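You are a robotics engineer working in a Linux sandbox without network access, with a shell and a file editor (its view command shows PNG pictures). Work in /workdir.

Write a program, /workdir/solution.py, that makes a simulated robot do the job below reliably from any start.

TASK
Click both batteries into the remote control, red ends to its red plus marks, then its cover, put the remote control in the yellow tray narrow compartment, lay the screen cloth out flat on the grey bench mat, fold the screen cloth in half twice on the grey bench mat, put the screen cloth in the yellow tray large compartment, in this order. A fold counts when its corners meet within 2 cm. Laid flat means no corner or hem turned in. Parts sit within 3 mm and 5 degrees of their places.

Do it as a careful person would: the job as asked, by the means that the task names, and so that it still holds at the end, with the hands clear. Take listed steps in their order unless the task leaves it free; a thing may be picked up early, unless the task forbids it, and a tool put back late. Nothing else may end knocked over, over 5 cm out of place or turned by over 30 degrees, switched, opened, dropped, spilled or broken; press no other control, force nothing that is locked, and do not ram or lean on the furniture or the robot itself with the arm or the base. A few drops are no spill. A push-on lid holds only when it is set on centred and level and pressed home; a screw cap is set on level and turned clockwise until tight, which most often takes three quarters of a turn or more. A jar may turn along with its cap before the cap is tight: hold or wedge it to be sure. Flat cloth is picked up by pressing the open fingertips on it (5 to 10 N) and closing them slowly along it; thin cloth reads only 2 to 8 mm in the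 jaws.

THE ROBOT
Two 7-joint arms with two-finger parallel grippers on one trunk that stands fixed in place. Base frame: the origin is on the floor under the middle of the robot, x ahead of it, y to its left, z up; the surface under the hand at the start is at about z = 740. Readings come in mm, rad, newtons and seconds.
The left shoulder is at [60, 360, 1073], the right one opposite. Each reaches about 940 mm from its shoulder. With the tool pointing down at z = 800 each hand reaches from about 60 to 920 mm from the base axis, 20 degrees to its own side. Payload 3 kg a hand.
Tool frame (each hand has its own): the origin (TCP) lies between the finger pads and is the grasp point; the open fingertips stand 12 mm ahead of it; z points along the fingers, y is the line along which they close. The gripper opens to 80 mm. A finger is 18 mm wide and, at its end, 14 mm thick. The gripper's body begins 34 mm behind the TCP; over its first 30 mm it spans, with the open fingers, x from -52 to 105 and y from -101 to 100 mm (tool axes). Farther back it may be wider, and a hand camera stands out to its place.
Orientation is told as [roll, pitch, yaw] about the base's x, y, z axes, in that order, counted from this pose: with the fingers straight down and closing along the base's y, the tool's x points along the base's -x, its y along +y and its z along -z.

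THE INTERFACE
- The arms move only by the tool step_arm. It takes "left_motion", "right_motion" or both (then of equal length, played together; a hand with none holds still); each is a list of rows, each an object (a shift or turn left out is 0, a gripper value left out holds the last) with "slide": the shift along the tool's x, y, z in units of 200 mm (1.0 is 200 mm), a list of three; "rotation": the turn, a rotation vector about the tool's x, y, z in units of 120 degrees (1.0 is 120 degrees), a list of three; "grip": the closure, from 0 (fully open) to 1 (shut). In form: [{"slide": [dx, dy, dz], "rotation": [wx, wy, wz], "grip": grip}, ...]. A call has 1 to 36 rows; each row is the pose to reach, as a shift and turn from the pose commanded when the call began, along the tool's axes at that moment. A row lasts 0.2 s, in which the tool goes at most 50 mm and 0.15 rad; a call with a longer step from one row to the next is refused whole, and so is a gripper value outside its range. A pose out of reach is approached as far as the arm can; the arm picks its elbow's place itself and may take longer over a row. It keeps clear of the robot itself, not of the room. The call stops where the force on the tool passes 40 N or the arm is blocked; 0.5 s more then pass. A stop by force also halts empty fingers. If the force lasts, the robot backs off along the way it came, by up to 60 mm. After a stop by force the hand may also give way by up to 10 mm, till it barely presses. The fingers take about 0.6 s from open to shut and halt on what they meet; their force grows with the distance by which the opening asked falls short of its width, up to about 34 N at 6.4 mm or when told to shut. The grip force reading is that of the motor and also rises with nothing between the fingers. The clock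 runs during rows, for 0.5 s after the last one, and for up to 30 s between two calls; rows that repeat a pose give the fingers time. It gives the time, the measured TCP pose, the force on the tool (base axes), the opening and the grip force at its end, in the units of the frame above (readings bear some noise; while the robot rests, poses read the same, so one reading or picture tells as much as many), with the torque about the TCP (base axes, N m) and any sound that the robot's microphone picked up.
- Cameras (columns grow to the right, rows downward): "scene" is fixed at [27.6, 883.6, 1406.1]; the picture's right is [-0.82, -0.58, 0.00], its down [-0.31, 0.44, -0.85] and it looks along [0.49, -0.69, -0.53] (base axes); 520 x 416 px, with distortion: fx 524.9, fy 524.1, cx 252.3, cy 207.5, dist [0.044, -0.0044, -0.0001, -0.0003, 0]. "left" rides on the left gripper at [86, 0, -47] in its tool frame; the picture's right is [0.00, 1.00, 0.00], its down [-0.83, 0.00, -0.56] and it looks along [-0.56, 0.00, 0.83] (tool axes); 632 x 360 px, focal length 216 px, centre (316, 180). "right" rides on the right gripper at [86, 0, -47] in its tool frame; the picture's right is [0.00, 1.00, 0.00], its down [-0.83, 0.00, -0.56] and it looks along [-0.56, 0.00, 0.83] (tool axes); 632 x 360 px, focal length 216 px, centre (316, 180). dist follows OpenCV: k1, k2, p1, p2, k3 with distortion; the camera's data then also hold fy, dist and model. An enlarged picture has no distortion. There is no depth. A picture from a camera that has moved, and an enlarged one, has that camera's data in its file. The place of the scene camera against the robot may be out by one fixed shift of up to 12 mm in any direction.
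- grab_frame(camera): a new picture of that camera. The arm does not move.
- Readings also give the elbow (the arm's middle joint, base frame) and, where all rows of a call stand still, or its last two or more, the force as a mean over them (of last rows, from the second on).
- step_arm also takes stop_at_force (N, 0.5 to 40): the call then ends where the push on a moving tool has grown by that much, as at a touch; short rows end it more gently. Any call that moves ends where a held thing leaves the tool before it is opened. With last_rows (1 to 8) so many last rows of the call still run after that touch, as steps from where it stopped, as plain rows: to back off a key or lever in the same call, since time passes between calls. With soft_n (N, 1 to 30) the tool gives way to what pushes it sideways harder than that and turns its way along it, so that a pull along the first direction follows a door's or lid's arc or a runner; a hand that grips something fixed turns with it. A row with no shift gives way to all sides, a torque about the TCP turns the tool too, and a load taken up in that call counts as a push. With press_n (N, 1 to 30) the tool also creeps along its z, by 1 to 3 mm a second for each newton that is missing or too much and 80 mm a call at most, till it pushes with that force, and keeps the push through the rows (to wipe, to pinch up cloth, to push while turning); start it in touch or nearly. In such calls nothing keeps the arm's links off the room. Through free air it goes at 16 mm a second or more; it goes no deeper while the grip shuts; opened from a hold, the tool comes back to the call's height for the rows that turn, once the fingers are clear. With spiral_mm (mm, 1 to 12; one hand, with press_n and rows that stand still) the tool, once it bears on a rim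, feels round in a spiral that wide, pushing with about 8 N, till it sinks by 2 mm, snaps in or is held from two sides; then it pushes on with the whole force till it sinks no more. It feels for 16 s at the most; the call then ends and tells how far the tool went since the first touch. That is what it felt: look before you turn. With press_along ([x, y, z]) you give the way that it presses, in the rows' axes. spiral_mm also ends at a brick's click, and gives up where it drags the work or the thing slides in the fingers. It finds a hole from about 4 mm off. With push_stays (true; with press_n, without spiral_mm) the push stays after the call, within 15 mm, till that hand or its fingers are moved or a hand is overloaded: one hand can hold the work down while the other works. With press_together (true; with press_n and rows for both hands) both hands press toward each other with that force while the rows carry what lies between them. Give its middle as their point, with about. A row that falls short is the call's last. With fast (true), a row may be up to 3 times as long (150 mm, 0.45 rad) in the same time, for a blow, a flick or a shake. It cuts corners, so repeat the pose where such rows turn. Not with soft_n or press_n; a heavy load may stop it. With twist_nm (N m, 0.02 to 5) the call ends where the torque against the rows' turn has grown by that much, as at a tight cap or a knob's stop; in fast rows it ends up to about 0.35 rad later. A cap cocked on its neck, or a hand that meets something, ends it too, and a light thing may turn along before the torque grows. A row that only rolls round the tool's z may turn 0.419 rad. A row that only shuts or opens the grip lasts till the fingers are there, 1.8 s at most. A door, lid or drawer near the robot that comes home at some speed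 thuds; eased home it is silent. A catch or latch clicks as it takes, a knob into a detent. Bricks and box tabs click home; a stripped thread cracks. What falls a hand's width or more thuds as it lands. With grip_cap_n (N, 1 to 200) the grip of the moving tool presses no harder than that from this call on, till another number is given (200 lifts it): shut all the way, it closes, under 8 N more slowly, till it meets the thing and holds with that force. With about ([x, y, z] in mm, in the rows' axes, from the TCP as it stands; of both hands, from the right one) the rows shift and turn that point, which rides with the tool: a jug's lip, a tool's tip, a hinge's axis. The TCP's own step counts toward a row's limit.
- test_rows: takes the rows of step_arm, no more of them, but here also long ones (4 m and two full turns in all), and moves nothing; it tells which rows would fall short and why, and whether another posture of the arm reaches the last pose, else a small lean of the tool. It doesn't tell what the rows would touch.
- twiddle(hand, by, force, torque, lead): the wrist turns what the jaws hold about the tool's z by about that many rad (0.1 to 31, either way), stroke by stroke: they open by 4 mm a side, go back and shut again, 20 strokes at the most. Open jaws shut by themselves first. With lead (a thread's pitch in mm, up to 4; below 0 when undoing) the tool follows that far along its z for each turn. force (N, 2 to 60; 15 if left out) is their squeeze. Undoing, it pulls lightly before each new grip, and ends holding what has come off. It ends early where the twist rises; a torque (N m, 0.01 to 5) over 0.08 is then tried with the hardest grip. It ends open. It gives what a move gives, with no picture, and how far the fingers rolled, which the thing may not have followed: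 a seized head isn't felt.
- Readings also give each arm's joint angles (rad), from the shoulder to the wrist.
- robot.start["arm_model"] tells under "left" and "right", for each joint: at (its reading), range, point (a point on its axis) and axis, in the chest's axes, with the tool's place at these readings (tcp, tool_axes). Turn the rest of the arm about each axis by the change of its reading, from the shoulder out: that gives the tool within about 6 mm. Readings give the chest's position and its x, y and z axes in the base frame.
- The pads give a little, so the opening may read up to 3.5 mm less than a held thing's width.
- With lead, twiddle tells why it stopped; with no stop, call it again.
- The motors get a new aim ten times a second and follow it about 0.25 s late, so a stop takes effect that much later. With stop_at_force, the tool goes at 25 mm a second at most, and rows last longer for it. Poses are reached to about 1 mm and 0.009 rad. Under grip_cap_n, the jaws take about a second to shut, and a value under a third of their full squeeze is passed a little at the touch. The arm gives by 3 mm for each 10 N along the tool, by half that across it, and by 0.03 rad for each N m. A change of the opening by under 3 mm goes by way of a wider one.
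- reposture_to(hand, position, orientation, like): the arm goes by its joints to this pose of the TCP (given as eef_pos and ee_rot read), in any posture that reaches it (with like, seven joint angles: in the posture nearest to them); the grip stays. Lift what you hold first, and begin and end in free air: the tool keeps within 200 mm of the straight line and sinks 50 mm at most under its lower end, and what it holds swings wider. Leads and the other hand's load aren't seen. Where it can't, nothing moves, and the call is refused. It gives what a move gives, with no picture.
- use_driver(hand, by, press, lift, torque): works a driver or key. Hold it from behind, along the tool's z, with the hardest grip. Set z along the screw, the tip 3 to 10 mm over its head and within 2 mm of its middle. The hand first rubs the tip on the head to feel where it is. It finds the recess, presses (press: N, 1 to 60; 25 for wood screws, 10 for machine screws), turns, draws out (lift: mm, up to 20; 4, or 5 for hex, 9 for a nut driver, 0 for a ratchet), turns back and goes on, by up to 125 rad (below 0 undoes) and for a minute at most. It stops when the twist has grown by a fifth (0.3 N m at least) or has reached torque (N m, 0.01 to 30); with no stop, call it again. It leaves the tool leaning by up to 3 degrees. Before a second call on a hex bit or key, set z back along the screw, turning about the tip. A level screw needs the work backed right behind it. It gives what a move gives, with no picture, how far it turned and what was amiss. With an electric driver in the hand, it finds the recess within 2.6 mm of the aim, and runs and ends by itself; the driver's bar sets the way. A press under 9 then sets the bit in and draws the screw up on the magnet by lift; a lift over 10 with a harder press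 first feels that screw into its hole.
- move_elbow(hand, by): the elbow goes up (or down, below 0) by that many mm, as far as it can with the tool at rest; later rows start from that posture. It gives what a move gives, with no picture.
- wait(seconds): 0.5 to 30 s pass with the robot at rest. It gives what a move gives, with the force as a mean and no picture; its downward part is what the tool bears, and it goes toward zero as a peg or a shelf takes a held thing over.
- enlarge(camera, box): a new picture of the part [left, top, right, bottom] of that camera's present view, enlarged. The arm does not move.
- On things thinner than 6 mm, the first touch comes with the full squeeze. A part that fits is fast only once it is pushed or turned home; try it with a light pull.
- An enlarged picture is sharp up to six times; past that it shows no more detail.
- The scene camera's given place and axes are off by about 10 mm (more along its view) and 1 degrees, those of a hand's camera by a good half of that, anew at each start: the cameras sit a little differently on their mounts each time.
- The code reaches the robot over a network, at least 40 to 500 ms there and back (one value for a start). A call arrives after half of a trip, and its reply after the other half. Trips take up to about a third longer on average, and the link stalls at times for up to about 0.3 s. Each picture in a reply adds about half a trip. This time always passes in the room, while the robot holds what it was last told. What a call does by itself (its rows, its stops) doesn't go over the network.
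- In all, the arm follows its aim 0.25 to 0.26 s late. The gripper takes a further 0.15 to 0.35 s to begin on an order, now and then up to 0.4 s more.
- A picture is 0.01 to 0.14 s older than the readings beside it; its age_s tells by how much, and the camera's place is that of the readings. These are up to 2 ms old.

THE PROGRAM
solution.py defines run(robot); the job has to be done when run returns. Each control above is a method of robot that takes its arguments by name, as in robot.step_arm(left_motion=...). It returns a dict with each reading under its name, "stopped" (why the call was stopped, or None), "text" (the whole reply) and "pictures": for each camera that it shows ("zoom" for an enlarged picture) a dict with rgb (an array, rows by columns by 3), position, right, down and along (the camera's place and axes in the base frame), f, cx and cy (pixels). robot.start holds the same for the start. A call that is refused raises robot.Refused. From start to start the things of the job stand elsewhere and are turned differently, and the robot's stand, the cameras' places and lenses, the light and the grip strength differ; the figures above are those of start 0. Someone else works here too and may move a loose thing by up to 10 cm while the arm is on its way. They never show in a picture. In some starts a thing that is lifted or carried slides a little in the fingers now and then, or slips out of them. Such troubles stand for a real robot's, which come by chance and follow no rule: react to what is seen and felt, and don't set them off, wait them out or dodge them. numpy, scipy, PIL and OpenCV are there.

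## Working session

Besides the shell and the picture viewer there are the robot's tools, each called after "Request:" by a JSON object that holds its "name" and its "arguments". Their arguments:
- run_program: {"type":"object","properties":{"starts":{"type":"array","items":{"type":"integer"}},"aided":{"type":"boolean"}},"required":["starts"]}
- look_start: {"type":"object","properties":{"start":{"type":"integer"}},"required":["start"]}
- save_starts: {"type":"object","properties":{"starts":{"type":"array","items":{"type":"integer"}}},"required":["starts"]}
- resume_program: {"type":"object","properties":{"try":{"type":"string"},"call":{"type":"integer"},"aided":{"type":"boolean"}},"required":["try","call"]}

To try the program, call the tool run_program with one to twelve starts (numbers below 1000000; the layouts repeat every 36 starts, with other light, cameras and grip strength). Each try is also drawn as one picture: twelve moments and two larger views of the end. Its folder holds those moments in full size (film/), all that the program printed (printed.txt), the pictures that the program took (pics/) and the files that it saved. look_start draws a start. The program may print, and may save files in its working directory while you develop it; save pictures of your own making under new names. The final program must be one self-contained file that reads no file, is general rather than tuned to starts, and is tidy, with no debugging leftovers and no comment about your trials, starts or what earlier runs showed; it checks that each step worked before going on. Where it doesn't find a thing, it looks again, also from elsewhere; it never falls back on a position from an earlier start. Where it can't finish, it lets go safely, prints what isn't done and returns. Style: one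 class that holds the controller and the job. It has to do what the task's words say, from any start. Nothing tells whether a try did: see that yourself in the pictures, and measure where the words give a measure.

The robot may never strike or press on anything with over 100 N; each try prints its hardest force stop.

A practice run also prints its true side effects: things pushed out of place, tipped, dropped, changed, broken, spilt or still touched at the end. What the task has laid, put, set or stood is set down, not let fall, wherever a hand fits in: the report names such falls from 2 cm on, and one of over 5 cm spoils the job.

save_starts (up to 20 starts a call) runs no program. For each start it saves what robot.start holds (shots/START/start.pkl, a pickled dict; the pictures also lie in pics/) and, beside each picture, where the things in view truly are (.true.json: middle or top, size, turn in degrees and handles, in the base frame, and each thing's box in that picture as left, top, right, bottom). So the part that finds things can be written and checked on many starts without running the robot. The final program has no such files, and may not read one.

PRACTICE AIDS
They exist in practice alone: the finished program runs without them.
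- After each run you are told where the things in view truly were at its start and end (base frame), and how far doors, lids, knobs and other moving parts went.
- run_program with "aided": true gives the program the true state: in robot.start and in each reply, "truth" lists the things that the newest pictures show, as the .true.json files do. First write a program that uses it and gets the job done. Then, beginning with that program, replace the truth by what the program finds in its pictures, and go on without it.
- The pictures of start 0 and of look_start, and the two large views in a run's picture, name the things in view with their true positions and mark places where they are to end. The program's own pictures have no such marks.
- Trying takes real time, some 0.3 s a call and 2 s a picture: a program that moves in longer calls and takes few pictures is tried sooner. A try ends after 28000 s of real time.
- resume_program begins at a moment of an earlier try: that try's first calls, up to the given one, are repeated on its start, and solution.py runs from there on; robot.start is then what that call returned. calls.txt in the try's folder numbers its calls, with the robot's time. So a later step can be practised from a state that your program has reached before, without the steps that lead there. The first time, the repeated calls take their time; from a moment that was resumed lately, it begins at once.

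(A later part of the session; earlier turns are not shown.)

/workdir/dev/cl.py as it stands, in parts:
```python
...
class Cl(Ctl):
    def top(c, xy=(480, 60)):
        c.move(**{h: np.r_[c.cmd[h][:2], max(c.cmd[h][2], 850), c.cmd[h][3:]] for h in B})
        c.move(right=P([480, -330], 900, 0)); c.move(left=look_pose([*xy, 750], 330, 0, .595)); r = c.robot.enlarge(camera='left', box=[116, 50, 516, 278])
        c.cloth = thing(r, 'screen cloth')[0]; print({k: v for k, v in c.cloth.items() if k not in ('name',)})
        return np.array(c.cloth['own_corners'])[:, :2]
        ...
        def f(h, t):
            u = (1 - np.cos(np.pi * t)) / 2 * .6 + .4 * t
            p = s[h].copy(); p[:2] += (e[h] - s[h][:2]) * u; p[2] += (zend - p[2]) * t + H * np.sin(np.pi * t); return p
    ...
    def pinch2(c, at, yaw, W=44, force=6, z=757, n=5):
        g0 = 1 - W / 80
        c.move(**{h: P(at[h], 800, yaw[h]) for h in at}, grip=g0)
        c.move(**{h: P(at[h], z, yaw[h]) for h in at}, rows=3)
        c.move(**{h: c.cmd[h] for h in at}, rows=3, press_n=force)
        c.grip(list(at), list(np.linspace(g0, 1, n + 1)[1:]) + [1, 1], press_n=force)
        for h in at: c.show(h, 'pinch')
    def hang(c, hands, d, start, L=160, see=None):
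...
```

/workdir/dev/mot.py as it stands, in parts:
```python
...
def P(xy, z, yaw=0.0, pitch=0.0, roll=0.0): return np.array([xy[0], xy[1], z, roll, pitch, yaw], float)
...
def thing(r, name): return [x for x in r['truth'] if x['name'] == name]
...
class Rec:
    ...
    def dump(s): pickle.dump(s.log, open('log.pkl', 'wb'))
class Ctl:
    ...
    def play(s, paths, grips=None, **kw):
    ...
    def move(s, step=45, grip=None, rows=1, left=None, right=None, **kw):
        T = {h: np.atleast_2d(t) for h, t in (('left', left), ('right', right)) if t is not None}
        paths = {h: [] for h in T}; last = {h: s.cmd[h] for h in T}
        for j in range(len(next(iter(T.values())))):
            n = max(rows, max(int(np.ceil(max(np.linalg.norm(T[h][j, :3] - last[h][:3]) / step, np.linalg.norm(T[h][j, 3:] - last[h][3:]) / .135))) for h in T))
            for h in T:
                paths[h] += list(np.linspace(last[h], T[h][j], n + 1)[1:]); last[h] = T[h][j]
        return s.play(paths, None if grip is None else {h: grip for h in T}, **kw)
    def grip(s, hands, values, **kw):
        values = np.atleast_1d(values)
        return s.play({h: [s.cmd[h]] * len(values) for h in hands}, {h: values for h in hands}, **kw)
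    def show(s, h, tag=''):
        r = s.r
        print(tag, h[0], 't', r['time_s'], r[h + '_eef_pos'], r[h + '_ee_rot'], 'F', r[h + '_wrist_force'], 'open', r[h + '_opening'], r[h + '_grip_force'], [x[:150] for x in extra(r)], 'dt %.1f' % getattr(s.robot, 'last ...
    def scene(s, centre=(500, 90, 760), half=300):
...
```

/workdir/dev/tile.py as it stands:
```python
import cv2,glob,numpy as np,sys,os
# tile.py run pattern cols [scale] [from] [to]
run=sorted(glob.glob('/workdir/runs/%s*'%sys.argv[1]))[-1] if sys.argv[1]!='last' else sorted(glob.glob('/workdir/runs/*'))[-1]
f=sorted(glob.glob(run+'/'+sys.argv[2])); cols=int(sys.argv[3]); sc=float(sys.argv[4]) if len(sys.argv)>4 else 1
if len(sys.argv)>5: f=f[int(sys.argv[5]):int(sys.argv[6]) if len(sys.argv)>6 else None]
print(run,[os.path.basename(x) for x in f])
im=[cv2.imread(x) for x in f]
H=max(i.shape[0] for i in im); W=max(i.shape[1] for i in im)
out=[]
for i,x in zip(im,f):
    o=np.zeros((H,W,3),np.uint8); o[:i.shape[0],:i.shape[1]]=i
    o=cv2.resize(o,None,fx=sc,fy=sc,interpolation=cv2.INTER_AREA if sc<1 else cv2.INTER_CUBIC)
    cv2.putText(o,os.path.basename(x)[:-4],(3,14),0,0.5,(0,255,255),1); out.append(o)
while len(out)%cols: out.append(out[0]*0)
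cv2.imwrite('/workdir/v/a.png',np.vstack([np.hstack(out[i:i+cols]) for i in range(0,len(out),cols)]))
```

Request:
{"name": "resume_program", "arguments": {"try": "010_start35", "call": 15, "aided": true}}

```text
start 35: the program ran to its end; ended at 99 s after 42 calls; force stops 0; side effects: none; picture: runs/023_start35/film.png
truly, at the start (base frame, mm): remote control middle [456.0, -308.0, 761.0], turned -165.0 degrees; battery middle [381.0, -260.0, 755.0], turned -165.0 degrees; battery middle [372.0, -225.0, 755.0], turned 15.0 degrees; battery cover middle [483.0, -216.0, 757.0], turned -171.0 degrees; yellow tray narrow compartment top [591.0, 453.0, 744.0], turned -87.0 degrees; screen cloth middle [539.0, 72.0, 753.0], its own corners [[446.0, -55.0, 741.0], [652.0, -11.0, 741.0], [627.0, 186.0, 744.0], [413.0, 145.0, 742.0]], 43% lying open; grey bench mat top [480.0, 111.0, 740.0], turned 0.0 degrees; yellow tray large compartment top [438.0, 446.0, 744.0], turned -87.0 degrees; remote board middle [445.0, -267.0, 745.0], turned 105.0 degrees; red loom middle [570.0, -436.0, 743.0]; red plug middle [547.0, -518.0, 745.0], turned -85.0 degrees; yellow loom middle [670.0, -436.0, 743.0]; red plug middle [593.0, -518.0, 745.0], turned -95.0 degrees; yellow plug middle [647.0, -518.0, 745.0], turned -76.0 degrees; yellow plug middle [693.0, -518.0, 745.0], turned -109.0 degrees
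truly, at the end (base frame, mm): remote control middle [456.0, -308.0, 761.0], turned -165.0 degrees; battery middle [381.0, -260.0, 755.0], turned -165.0 degrees; battery middle [372.0, -225.0, 755.0], turned 15.0 degrees; battery cover middle [483.0, -216.0, 757.0], turned -171.0 degrees; yellow tray narrow compartment top [591.0, 453.0, 744.0], turned -87.0 degrees; screen cloth middle [488.0, 99.0, 751.0], its own corners [[428.0, -17.0, 741.0], [432.0, 2.0, 741.0], [430.0, 160.0, 741.0], [380.0, 87.0, 741.0]], 35% lying open; grey bench mat top [480.0, 111.0, 740.0], turned 0.0 degrees; yellow tray large compartment top [438.0, 446.0, 744.0], turned -87.0 degrees; remote board middle [445.0, -267.0, 745.0], turned 105.0 degrees; red loom middle [570.0, -436.0, 743.0]; red plug middle [547.0, -518.0, 745.0], turned -85.0 degrees; red plug middle [593.0, -518.0, 745.0], turned -95.0 degrees; yellow loom middle [670.0, -436.0, 743.0]; yellow plug middle [647.0, -518.0, 745.0], turned -76.0 degrees; yellow plug middle [693.0, -518.0, 745.0], turned -109.0 degrees
pinch l t 39.2 [615.3, 61.0, 753.8] [0.0, -0.005, 0.003] F [1.2, -0.6, 5.0] open 2.1 21.6 [] dt 32.6
pinch r t 39.2 [353.9, 59.3, 753.9] [0.0, 0.002, 0.003] F [-1.5, -1.5, 7.9] open 2.0 29.1 [] dt 32.6
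{'centre': [488.0, 69.0, 742.0], 'corners': [[649.0, 152.0, 748.0], [334.0, 147.0, 754.0], [321.0, -9.0, 742.0], [647.0, -5.0, 741.0]], 'top_z': 754.0, 'own_corners': [[321.0, -9.0, 742.0], [644.0, -5.0, 743.0], [647.0, -5.0, 741.0], [326.0, 2.0, 741.0]], 'lies_open': 0.52}
pinch l t 77.7 [486.1, 137.8, 754.4] [-0.002, -0.002, -1.571] F [-1.3, 1.8, 9.9] open 7.2 26.0 [] dt 46.7
pinch r t 77.7 [484.6, 15.5, 754.9] [0.0, 0.002, 1.571] F [-1.5, -0.8, 6.4] open 2.4 6.3 [] dt 46.7
  cloth {'centre': [485.0, 76.0, 770.0], 'top_z': 839.0, 'own_corners': [[376.0, -16.0, 741.0], [585.0, -3.0, 741.0], [604.0, 19.0, 741.0], [356.0, 13.0, 741.0]], 'lies_open': 0.38}
  cloth {'centre': [396.0, 98.0, 832.0], 'top_z': 930.0, 'own_corners': [[375.0, -11.0, 769.0], [401.0, 7.0, 769.0], [428.0, 155.0, 741.0], [345.0, 84.0, 741.0]], 'lies_open': 0.15}
  cloth {'centre': [490.0, 99.0, 751.0], 'top_z': 780.0, 'own_corners': [[429.0, -16.0, 741.0], [432.0, 2.0, 741.0], [430.0, 161.0, 741.0], [382.0, 87.0, 741.0]], 'lies_open': 0.33}
{'centre': [488.0, 99.0, 751.0], 'corners': [[558.0, 157.0, 743.0], [431.0, 202.0, 753.0], [428.0, -17.0, 741.0], [588.0, -2.0, 751.0]], 'top_z': 776.0, 'own_corners': [[428.0, -17.0, 741.0], [432.0, 2.0, 741.0], [430.0, 160.0, 741.0], [380.0, 87.0, 741.0]], 'lies_open': 0.35}
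```

```bash
cd /workdir; python3 dev/tile.py last 'pics/*zoom.png' 4 0.7 -8
```

```text
/workdir/runs/023_start35 ['044_zoom.png', '053_zoom.png', '055_zoom.png', '057_zoom.png', '058_zoom.png', '063_zoom.png', '064_zoom.png', '073_zoom.png']
```

View /workdir/v/a.png

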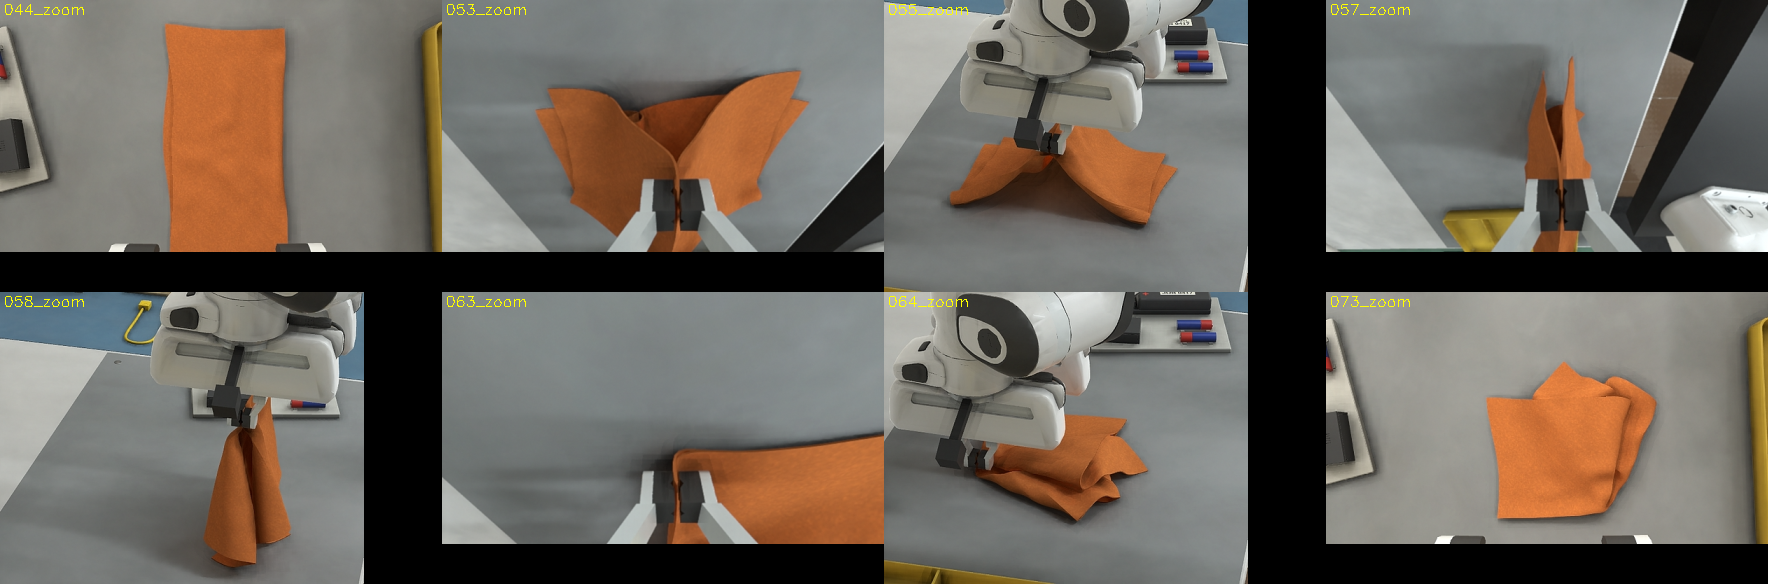

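```bash
cd /workdir
grep -n enlarge runs/023_start35/calls.txt | head -3
cat > dev/e12.py <<'EOF'
def run(robot):
    robot = Rec(robot); c = Cl(robot); hem = -4; x = 485
    c.move(left=P([x, hem + 250], 850, -np.pi / 2), right=P([x, hem - 50], 850, np.pi / 2))
    c.move(right=P([x, hem - 10], 830, np.pi / 2), grip=0)
    c.pinch2(dict(left=[x, hem + 142]), dict(left=-np.pi / 2), W=60)
    def see(z=None):
        r = c.robot.enlarge(camera='right', box=[106, 90, 526, 330]); print({k: v for k, v in thing(r, 'screen cloth')[0].items() if k in ('own_corners', 'top_z')})
        if z: c.scene(centre=(500, 60, z), half=220)
    c.move(left=P([x, hem + 130], 805, -np.pi / 2), step=20); see()
    c.move(right=P([x, hem + 14], 800, np.pi / 2)); c.move(right=P([x, hem + 14], 759, np.pi / 2), step=15); see()
    c.grip(['right'], [.15, .3, .45, .6]); see()
    c.grip(['right'], [.8, 1, 1]); c.show('right', 'ridge'); see()
    c.move(left=P([x, hem + 138], 805, -np.pi / 2), right=P([x, hem + 14], 805, np.pi / 2), step=20); see()
    c.hang(B, [1, 0], -85, see=see)
    c.move(left=P([x, hem + 250], 850, -np.pi / 2), right=P([x, hem - 50], 850, np.pi / 2))
    c.top()
    robot.dump()
EOF
cat dev/mot.py dev/cl.py dev/e12.py > solution.py
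```

```text
2:2 0.3 s enlarge
8:8 9.6 s enlarge
14:14 18.4 s enlarge
```

```bash
cd /workdir; grep enlarge runs/023_start35/calls.txt | tr '\n' ';'
```

```text
2 0.3 s enlarge;8 9.6 s enlarge;14 18.4 s enlarge;33 56.9 s enlarge;40 79.1 s enlarge;42 79.5 s enlarge;44 82.0 s enlarge;45 82.2 s enlarge;49 87.7 s enlarge;50 87.8 s enlarge;57 99.2 s enlarge;
```

Request:
{"name": "resume_program", "arguments": {"try": "023_start35", "call": 32, "aided": true}}

```text
start 35: the program ran to its end; ended at 103 s after 36 calls; force stops 0; side effects: none; picture: runs/024_start35/film.png
truly, at the start (base frame, mm): remote control middle [456.0, -308.0, 761.0], turned -165.0 degrees; battery middle [381.0, -260.0, 755.0], turned -165.0 degrees; battery middle [372.0, -225.0, 755.0], turned 15.0 degrees; battery cover middle [483.0, -216.0, 757.0], turned -171.0 degrees; yellow tray narrow compartment top [591.0, 453.0, 744.0], turned -87.0 degrees; screen cloth middle [539.0, 72.0, 753.0], its own corners [[446.0, -55.0, 741.0], [652.0, -11.0, 741.0], [627.0, 186.0, 744.0], [413.0, 145.0, 742.0]], 43% lying open; grey bench mat top [480.0, 111.0, 740.0], turned 0.0 degrees; yellow tray large compartment top [438.0, 446.0, 744.0], turned -87.0 degrees; remote board middle [445.0, -267.0, 745.0], turned 105.0 degrees; red loom middle [570.0, -436.0, 743.0]; red plug middle [547.0, -518.0, 745.0], turned -85.0 degrees; yellow loom middle [670.0, -436.0, 743.0]; red plug middle [593.0, -518.0, 745.0], turned -95.0 degrees; yellow plug middle [647.0, -518.0, 745.0], turned -76.0 degrees; yellow plug middle [693.0, -518.0, 745.0], turned -109.0 degrees
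truly, at the end (base frame, mm): remote control middle [456.0, -308.0, 761.0], turned -165.0 degrees; battery middle [381.0, -260.0, 755.0], turned -165.0 degrees; battery middle [372.0, -225.0, 755.0], turned 15.0 degrees; battery cover middle [483.0, -216.0, 757.0], turned -171.0 degrees; yellow tray narrow compartment top [591.0, 453.0, 744.0], turned -87.0 degrees; screen cloth middle [515.0, 75.0, 747.0], its own corners [[459.0, -29.0, 741.0], [497.0, 11.0, 741.0], [418.0, 23.0, 743.0], [453.0, -9.0, 741.0]], 30% lying open; grey bench mat top [480.0, 111.0, 740.0], turned 0.0 degrees; yellow tray large compartment top [438.0, 446.0, 744.0], turned -87.0 degrees; remote board middle [445.0, -267.0, 745.0], turned 105.0 degrees; red loom middle [570.0, -436.0, 743.0]; red plug middle [547.0, -518.0, 745.0], turned -85.0 degrees; yellow loom middle [670.0, -436.0, 743.0]; red plug middle [593.0, -518.0, 745.0], turned -95.0 degrees; yellow plug middle [647.0, -518.0, 745.0], turned -76.0 degrees; yellow plug middle [693.0, -518.0, 745.0], turned -109.0 degrees
pinch l t 70.8 [482.6, 135.5, 755.1] [-0.002, -0.005, -1.568] F [-2.1, -0.9, 7.4] open 7.0 34.6 [] dt 13.0
{'top_z': 807.0, 'own_corners': [[343.0, 19.0, 743.0], [636.0, 25.0, 743.0], [638.0, 25.0, 741.0], [346.0, 25.0, 741.0]]}
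{'top_z': 807.0, 'own_corners': [[343.0, 19.0, 743.0], [636.0, 25.0, 743.0], [638.0, 25.0, 741.0], [346.0, 25.0, 741.0]]}
{'top_z': 808.0, 'own_corners': [[354.0, 11.0, 743.0], [633.0, 23.0, 743.0], [637.0, 25.0, 741.0], [352.0, 22.0, 741.0]]}
ridge r t 79.5 [484.5, 11.0, 761.3] [0.002, -0.001, 1.569] F [1.0, -1.1, 2.0] open 7.8 37.5 [] dt 7.3
{'top_z': 806.0, 'own_corners': [[369.0, 0.0, 742.0], [618.0, 15.0, 742.0], [634.0, 26.0, 741.0], [365.0, 15.0, 741.0]]}
{'top_z': 820.0, 'own_corners': [[388.0, -19.0, 741.0], [598.0, 6.0, 742.0], [616.0, 17.0, 741.0], [382.0, -2.0, 741.0]]}
{'top_z': 854.0, 'own_corners': [[425.0, -27.0, 741.0], [564.0, 0.0, 742.0], [586.0, 10.0, 741.0], [416.0, -10.0, 741.0]]}
  cloth {'centre': [491.0, 74.0, 782.0], 'top_z': 854.0, 'own_corners': [[425.0, -27.0, 741.0], [564.0, 0.0, 742.0], [586.0, 10.0, 741.0], [416.0, -10.0, 741.0]], 'lies_open': 0.29}
{'top_z': 943.0, 'own_corners': [[411.0, -19.0, 804.0], [440.0, 8.0, 798.0], [404.0, 22.0, 760.0], [409.0, -1.0, 796.0]]}
  cloth {'centre': [397.0, 74.0, 859.0], 'top_z': 943.0, 'own_corners': [[409.0, -18.0, 803.0], [435.0, 9.0, 796.0], [395.0, 22.0, 760.0], [405.0, -1.0, 795.0]], 'lies_open': 0.09}
{'top_z': 776.0, 'own_corners': [[465.0, -27.0, 741.0], [497.0, 12.0, 741.0], [424.0, 26.0, 744.0], [459.0, -6.0, 741.0]]}
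  cloth {'centre': [520.0, 76.0, 749.0], 'top_z': 777.0, 'own_corners': [[465.0, -27.0, 741.0], [497.0, 12.0, 741.0], [424.0, 26.0, 743.0], [458.0, -6.0, 741.0]], 'lies_open': 0.27}
{'centre': [515.0, 75.0, 747.0], 'corners': [[583.0, 144.0, 752.0], [435.0, 162.0, 756.0], [459.0, -29.0, 741.0], [604.0, 7.0, 741.0]], 'top_z': 760.0, 'own_corners': [[459.0, -29.0, 741.0], [497.0, 11.0, 741.0], [418.0, 23.0, 743.0], [453.0, -9.0, 741.0]], 'lies_open': 0.3}
```

```bash
cd /workdir; python3 dev/tile.py last 'pics/*zoom.png' 4 0.7 -12
```

```text
/workdir/runs/024_start35 ['054_zoom.png', '057_zoom.png', '060_zoom.png', '062_zoom.png', '064_zoom.png', '066_zoom.png', '069_zoom.png', '071_zoom.png', '072_zoom.png', '077_zoom.png', '078_zoom.png', '087_zoom.png']
```

View /workdir/v/a.png

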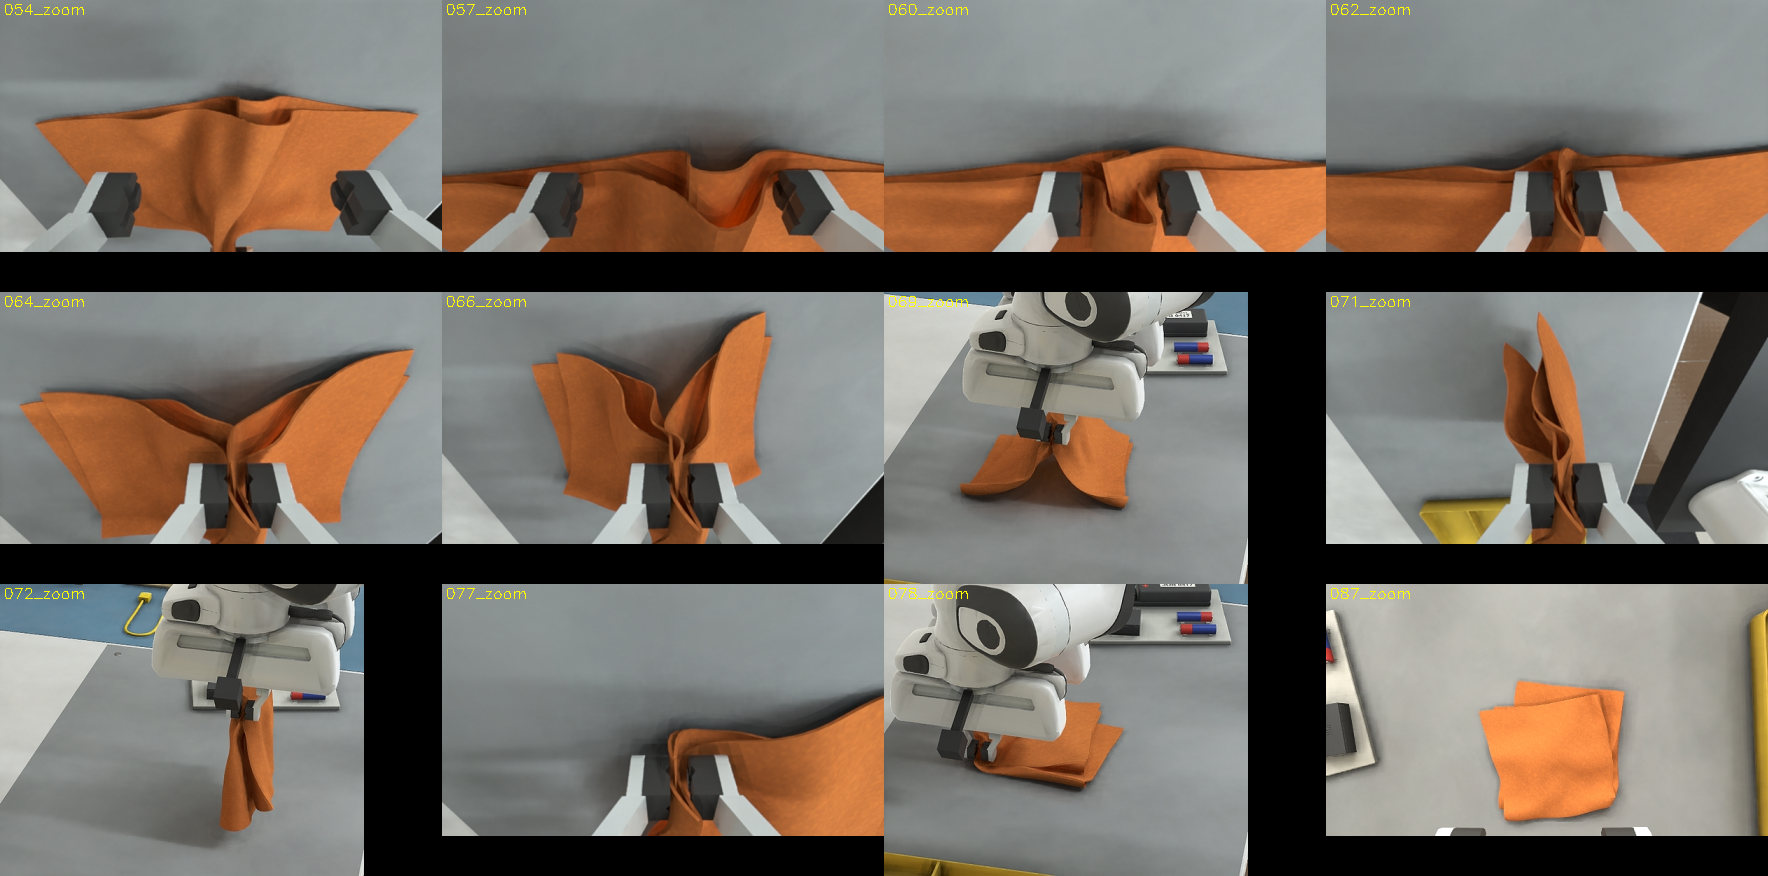

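```bash
cd /workdir
cat > dev/e13.py <<'EOF'
def run(robot):
    robot = Rec(robot); c = Cl(robot); hem = -4; x = 485
    c.move(left=P([x, hem + 250], 850, -np.pi / 2), right=P([x, hem - 50], 850, np.pi / 2))
    def see(z=None):
        r = c.robot.enlarge(camera='right', box=[106, 90, 526, 330] if z else [176, 180, 456, 338]); print({k: v for k, v in thing(r, 'screen cloth')[0].items() if k in ('own_corners', 'top_z')})
        if z: c.scene(centre=(500, 60, z), half=220)
    at = dict(left=[x, 138], right=[x, -12]); yaw = dict(left=-np.pi / 2, right=np.pi / 2); W = 56; g0 = 1 - W / 80; n = 6
    c.move(**{h: P(at[h], 800, yaw[h]) for h in at}, grip=g0)
    c.move(**{h: P(at[h], 757, yaw[h]) for h in at}, rows=3)
    c.move(**{h: c.cmd[h] for h in at}, rows=3, press_n=5); c.show('right'); see()
    G = list(np.linspace(g0, 1, n + 1)[1:])
    c.grip(B, G[:3], press_n=5); see()
    c.grip(B, G[3:] + [1, 1], press_n=5); see()
    for h in B: c.show(h, 'pinch')
    c.hang(B, [1, 0], -85, see=see)
    c.move(left=P([x, hem + 250], 850, -np.pi / 2), right=P([x, hem - 50], 850, np.pi / 2))
    c.top()
    robot.dump()
EOF
cat dev/mot.py dev/cl.py dev/e13.py > solution.py
```

```text
(no output)
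```

Request:
{"name": "resume_program", "arguments": {"try": "023_start35", "call": 32, "aided": true}}

```text
start 35: the program ran to its end; ended at 92 s after 28 calls; force stops 0; side effects: none; picture: runs/025_start35/film.png
truly, at the start (base frame, mm): remote control middle [456.0, -308.0, 761.0], turned -165.0 degrees; battery middle [381.0, -260.0, 755.0], turned -165.0 degrees; battery middle [372.0, -225.0, 755.0], turned 15.0 degrees; battery cover middle [483.0, -216.0, 757.0], turned -171.0 degrees; yellow tray narrow compartment top [591.0, 453.0, 744.0], turned -87.0 degrees; screen cloth middle [539.0, 72.0, 753.0], its own corners [[446.0, -55.0, 741.0], [652.0, -11.0, 741.0], [627.0, 186.0, 744.0], [413.0, 145.0, 742.0]], 43% lying open; grey bench mat top [480.0, 111.0, 740.0], turned 0.0 degrees; yellow tray large compartment top [438.0, 446.0, 744.0], turned -87.0 degrees; remote board middle [445.0, -267.0, 745.0], turned 105.0 degrees; red loom middle [570.0, -436.0, 743.0]; red plug middle [547.0, -518.0, 745.0], turned -85.0 degrees; yellow loom middle [670.0, -436.0, 743.0]; red plug middle [593.0, -518.0, 745.0], turned -95.0 degrees; yellow plug middle [647.0, -518.0, 745.0], turned -76.0 degrees; yellow plug middle [693.0, -518.0, 745.0], turned -109.0 degrees
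truly, at the end (base frame, mm): remote control middle [456.0, -308.0, 761.0], turned -165.0 degrees; battery middle [381.0, -260.0, 755.0], turned -165.0 degrees; battery middle [372.0, -225.0, 755.0], turned 15.0 degrees; battery cover middle [483.0, -216.0, 757.0], turned -171.0 degrees; yellow tray narrow compartment top [591.0, 453.0, 744.0], turned -87.0 degrees; screen cloth middle [517.0, 76.0, 746.0], its own corners [[430.0, -5.0, 743.0], [440.0, 12.0, 741.0], [438.0, 15.0, 742.0], [433.0, 5.0, 741.0]], 27% lying open; grey bench mat top [480.0, 111.0, 740.0], turned 0.0 degrees; yellow tray large compartment top [438.0, 446.0, 744.0], turned -87.0 degrees; remote board middle [445.0, -267.0, 745.0], turned 105.0 degrees; red loom middle [570.0, -436.0, 743.0]; red plug middle [547.0, -518.0, 745.0], turned -85.0 degrees; yellow loom middle [670.0, -436.0, 743.0]; red plug middle [593.0, -518.0, 745.0], turned -95.0 degrees; yellow plug middle [647.0, -518.0, 745.0], turned -76.0 degrees; yellow plug middle [693.0, -518.0, 745.0], turned -109.0 degrees
 r t 65.2 [485.7, -10.5, 754.5] [0.003, -0.004, 1.569] F [-0.9, -1.1, 3.4] open 56.7 0.1 [] dt 6.3
{'top_z': 755.0, 'own_corners': [[322.0, -9.0, 742.0], [644.0, -5.0, 743.0], [646.0, -5.0, 741.0], [326.0, 2.0, 741.0]]}
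{'top_z': 764.0, 'own_corners': [[333.0, -9.0, 743.0], [631.0, -6.0, 743.0], [632.0, -5.0, 741.0], [340.0, -1.0, 741.0]]}
{'top_z': 770.0, 'own_corners': [[336.0, -6.0, 743.0], [625.0, -4.0, 743.0], [626.0, -4.0, 741.0], [347.0, 0.0, 741.0]]}
pinch l t 70.5 [483.3, 135.4, 755.1] [-0.003, -0.007, -1.566] F [-1.9, -1.4, 5.8] open 7.8 34.4 [] dt 1.7
pinch r t 70.5 [485.8, -10.0, 753.8] [-0.002, -0.007, 1.569] F [2.3, 1.3, 4.8] open 2.4 22.1 [] dt 1.7
{'top_z': 846.0, 'own_corners': [[383.0, -1.0, 743.0], [581.0, -1.0, 743.0], [580.0, 0.0, 741.0], [391.0, 5.0, 741.0]]}
  cloth {'centre': [488.0, 73.0, 779.0], 'top_z': 847.0, 'own_corners': [[383.0, -1.0, 743.0], [581.0, -1.0, 743.0], [580.0, 0.0, 741.0], [391.0, 5.0, 741.0]], 'lies_open': 0.32}
{'top_z': 936.0, 'own_corners': [[394.0, 2.0, 774.0], [402.0, 12.0, 774.0], [400.0, 14.0, 775.0], [399.0, 12.0, 772.0]]}
  cloth {'centre': [406.0, 75.0, 857.0], 'top_z': 936.0, 'own_corners': [[390.0, 2.0, 774.0], [412.0, 12.0, 774.0], [409.0, 14.0, 775.0], [403.0, 12.0, 772.0]], 'lies_open': 0.1}
{'top_z': 765.0, 'own_corners': [[427.0, -4.0, 743.0], [438.0, 13.0, 741.0], [437.0, 15.0, 742.0], [431.0, 5.0, 741.0]]}
  cloth {'centre': [516.0, 75.0, 745.0], 'top_z': 765.0, 'own_corners': [[427.0, -4.0, 743.0], [438.0, 13.0, 741.0], [437.0, 16.0, 742.0], [431.0, 5.0, 741.0]], 'lies_open': 0.26}
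{'centre': [517.0, 76.0, 746.0], 'corners': [[461.0, 172.0, 743.0], [430.0, -5.0, 743.0], [583.0, -6.0, 759.0], [590.0, 136.0, 767.0]], 'top_z': 770.0, 'own_corners': [[430.0, -5.0, 743.0], [440.0, 12.0, 741.0], [438.0, 15.0, 742.0], [433.0, 5.0, 741.0]], 'lies_open': 0.27}
```

```bash
cd /workdir; python3 dev/tile.py last 'pics/*zoom.png' 4 0.7 -10
```

```text
/workdir/runs/025_start35 ['050_zoom.png', '053_zoom.png', '055_zoom.png', '057_zoom.png', '059_zoom.png', '061_zoom.png', '062_zoom.png', '067_zoom.png', '068_zoom.png', '077_zoom.png']
```

View /workdir/v/a.png

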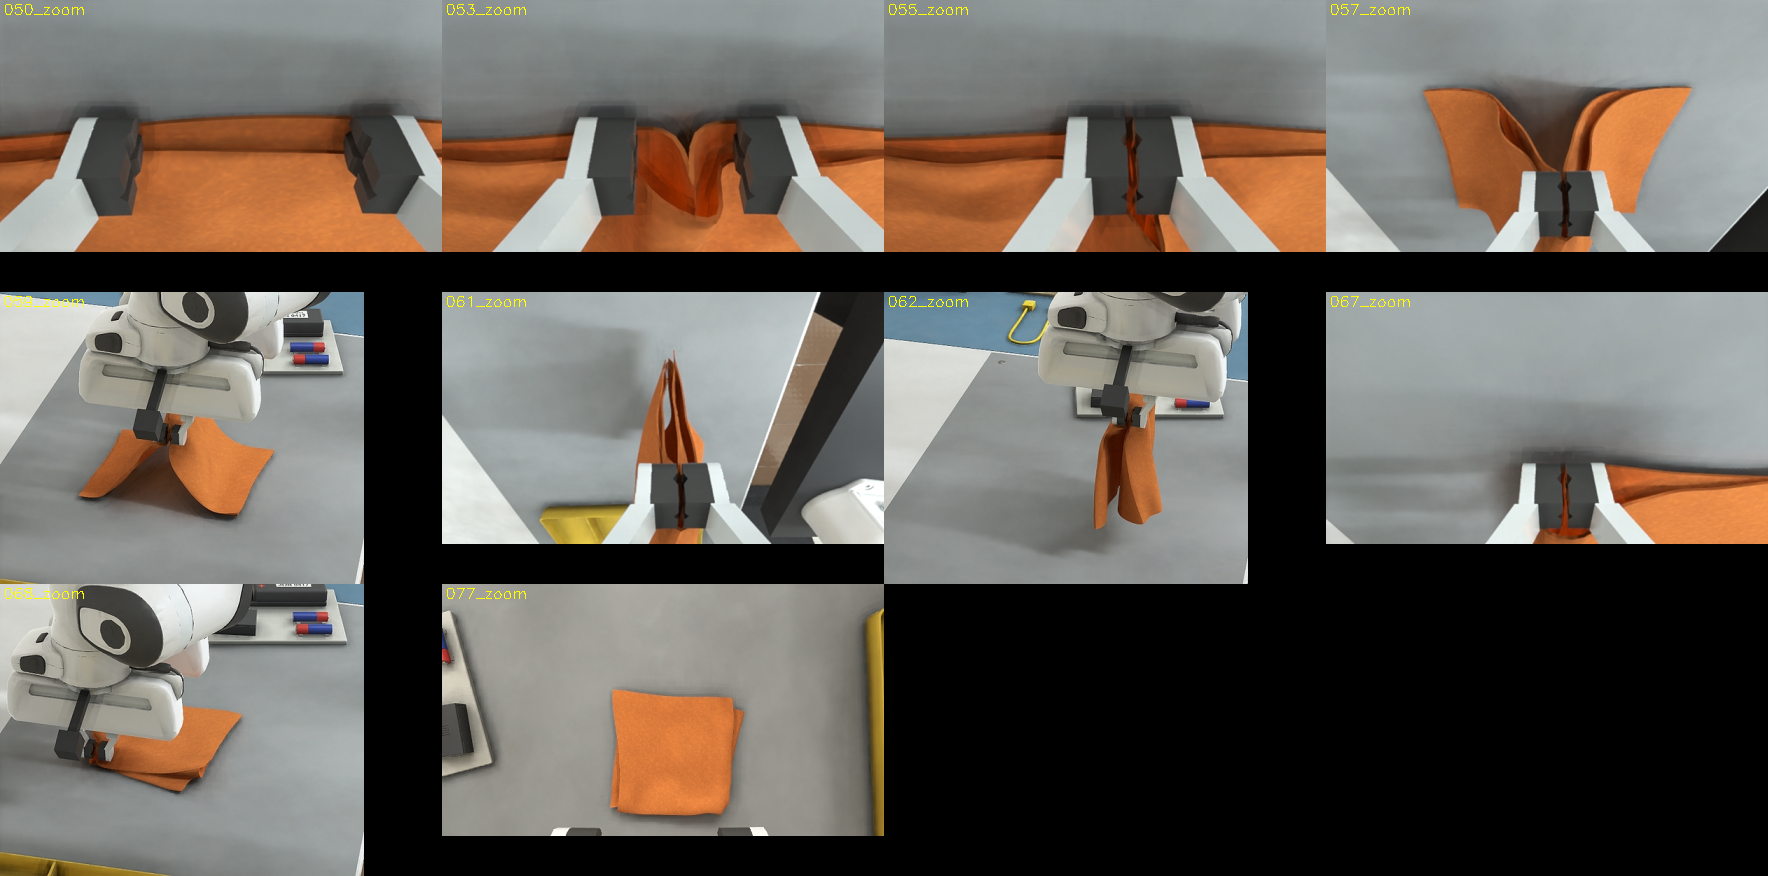

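```bash
cd /workdir
tail -2 runs/025_start35/calls.txt
cat > dev/e14.py <<'EOF'
def run(robot):
    robot = Rec(robot); c = Cl(robot); h = 'left'; yaw = -np.pi / 2
    def see(z=None, cen=(500, 60)):
        r = c.robot.enlarge(camera=h, box=[106, 90, 526, 330] if z else [176, 180, 456, 338]); print({k: v for k, v in thing(r, 'screen cloth')[0].items() if k in ('own_corners', 'top_z')})
        if z: c.scene(centre=(*cen, z), half=220)
    W = 50; g0 = 1 - W / 80; n = 6; x = 597 - W / 2; y = 70
    c.move(left=P([x, y], 820, yaw), grip=g0); c.move(left=P([x, y], 757, yaw), step=20); c.show(h); see()
    d = np.array([-1, 0, 0, 0, 0, 0]) * (W - 8) / 2
    c.play({h: [c.cmd[h] + d * min(1, (i + 1) / n) for i in range(n + 2)]}, {h: [g0 + (1 - g0) * min(1, (i + 1) / n) for i in range(n + 2)]}); c.show(h, 'pinch'); see()
    c.move(left=P([500, y], 860, yaw), step=25); c.move(left=P([440, y], 950, yaw), step=25); see(860, (440, 70))
    T = np.array([438, 446]); a = np.radians(3); u = np.array([np.cos(a), np.sin(a)]); f = lambda s, z: P(T + u * s, z, yaw + a)
    c.move(left=f(-92, 950), step=30); c.move(left=f(-92, 905), step=20); c.move(left=f(-40, 868), step=20); c.scene(centre=(440, 446, 800), half=220)
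    c.move(left=f(62, 768), step=20); c.scene(centre=(440, 446, 780), half=220)
    c.grip([h], [.6, .6]); c.move(left=f(62, 850))
    c.top(T)
    robot.dump()
EOF
cat dev/mot.py dev/cl.py dev/e14.py > solution.py
```

```text
59 92.2 s step_arm
60 92.3 s enlarge
```

Request:
{"name": "resume_program", "arguments": {"try": "025_start35", "call": 59, "aided": true}}

```text
start 35: the program ran to its end; ended at 119 s after 22 calls; force stops 0; side effects: none; picture: runs/026_start35/film.png
truly, at the start (base frame, mm): remote control middle [456.0, -308.0, 761.0], turned -165.0 degrees; battery middle [381.0, -260.0, 755.0], turned -165.0 degrees; battery middle [372.0, -225.0, 755.0], turned 15.0 degrees; battery cover middle [483.0, -216.0, 757.0], turned -171.0 degrees; yellow tray narrow compartment top [591.0, 453.0, 744.0], turned -87.0 degrees; screen cloth middle [539.0, 72.0, 753.0], its own corners [[446.0, -55.0, 741.0], [652.0, -11.0, 741.0], [627.0, 186.0, 744.0], [413.0, 145.0, 742.0]], 43% lying open; grey bench mat top [480.0, 111.0, 740.0], turned 0.0 degrees; yellow tray large compartment top [438.0, 446.0, 744.0], turned -87.0 degrees; remote board middle [445.0, -267.0, 745.0], turned 105.0 degrees; red loom middle [570.0, -436.0, 743.0]; red plug middle [547.0, -518.0, 745.0], turned -85.0 degrees; yellow loom middle [670.0, -436.0, 743.0]; red plug middle [593.0, -518.0, 745.0], turned -95.0 degrees; yellow plug middle [647.0, -518.0, 745.0], turned -76.0 degrees; yellow plug middle [693.0, -518.0, 745.0], turned -109.0 degrees
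truly, at the end (base frame, mm): remote control middle [456.0, -308.0, 761.0], turned -165.0 degrees; battery middle [381.0, -260.0, 755.0], turned -165.0 degrees; battery middle [372.0, -225.0, 755.0], turned 15.0 degrees; battery cover middle [483.0, -216.0, 757.0], turned -171.0 degrees; yellow tray narrow compartment top [591.0, 453.0, 744.0], turned -87.0 degrees; screen cloth middle [456.0, 449.0, 750.0], its own corners [[393.0, 355.0, 745.0], [390.0, 371.0, 745.0], [372.0, 382.0, 747.0], [386.0, 373.0, 748.0]], 26% lying open; grey bench mat top [480.0, 111.0, 740.0], turned 0.0 degrees; yellow tray large compartment top [438.0, 446.0, 744.0], turned -87.0 degrees; remote board middle [445.0, -267.0, 745.0], turned 105.0 degrees; red loom middle [570.0, -436.0, 743.0]; yellow tray middle [482.0, 448.0, 752.0], turned -87.0 degrees; red plug middle [547.0, -518.0, 745.0], turned -85.0 degrees; red plug middle [593.0, -518.0, 745.0], turned -95.0 degrees; yellow loom middle [670.0, -436.0, 743.0]; pilot bulb middle [550.0, 610.0, 765.0], turned -90.0 degrees; yellow plug middle [647.0, -518.0, 745.0], turned -76.0 degrees
 l t 96.8 [572.2, 69.7, 756.8] [-0.005, 0.002, -1.569] F [-0.7, -0.1, -0.1] open 50.6 0.2 [] dt 2.4
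{'top_z': 769.0, 'own_corners': [[430.0, -5.0, 743.0], [439.0, 12.0, 741.0], [438.0, 15.0, 742.0], [433.0, 5.0, 741.0]]}
pinch l t 99.2 [550.1, 69.7, 758.4] [0.002, -0.001, -1.569] F [0.3, -0.5, 3.2] open 4.4 12.1 [] dt 9.8
{'top_z': 777.0, 'own_corners': [[433.0, -6.0, 745.0], [431.0, 15.0, 741.0], [430.0, 18.0, 742.0], [431.0, 8.0, 741.0]]}
{'top_z': 968.0, 'own_corners': [[438.0, -5.0, 817.0], [475.0, 18.0, 797.0], [442.0, 19.0, 795.0], [444.0, 12.0, 813.0]]}
  cloth {'centre': [441.0, 74.0, 885.0], 'top_z': 968.0, 'own_corners': [[433.0, -5.0, 817.0], [470.0, 17.0, 796.0], [438.0, 18.0, 796.0], [439.0, 11.0, 813.0]], 'lies_open': 0.09}
  cloth {'centre': [385.0, 446.0, 810.0], 'top_z': 887.0, 'own_corners': [[361.0, 365.0, 745.0], [383.0, 377.0, 745.0], [337.0, 391.0, 745.0], [351.0, 384.0, 745.0]], 'lies_open': 0.15}
  cloth {'centre': [454.0, 449.0, 752.0], 'top_z': 787.0, 'own_corners': [[394.0, 355.0, 745.0], [390.0, 371.0, 745.0], [372.0, 382.0, 747.0], [387.0, 373.0, 748.0]], 'lies_open': 0.24}
{'centre': [456.0, 449.0, 750.0], 'corners': [[528.0, 519.0, 760.0], [379.0, 533.0, 745.0], [393.0, 355.0, 745.0], [544.0, 389.0, 755.0]], 'top_z': 778.0, 'own_corners': [[393.0, 355.0, 745.0], [390.0, 371.0, 745.0], [372.0, 382.0, 747.0], [386.0, 373.0, 748.0]], 'lies_open': 0.26}
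```

```bash
cd /workdir; python3 dev/tile.py last 'pics/*zoom.png' 4 0.7 -7
```

```text
/workdir/runs/026_start35 ['081_zoom.png', '084_zoom.png', '087_zoom.png', '089_zoom.png', '094_zoom.png', '096_zoom.png', '103_zoom.png']
```

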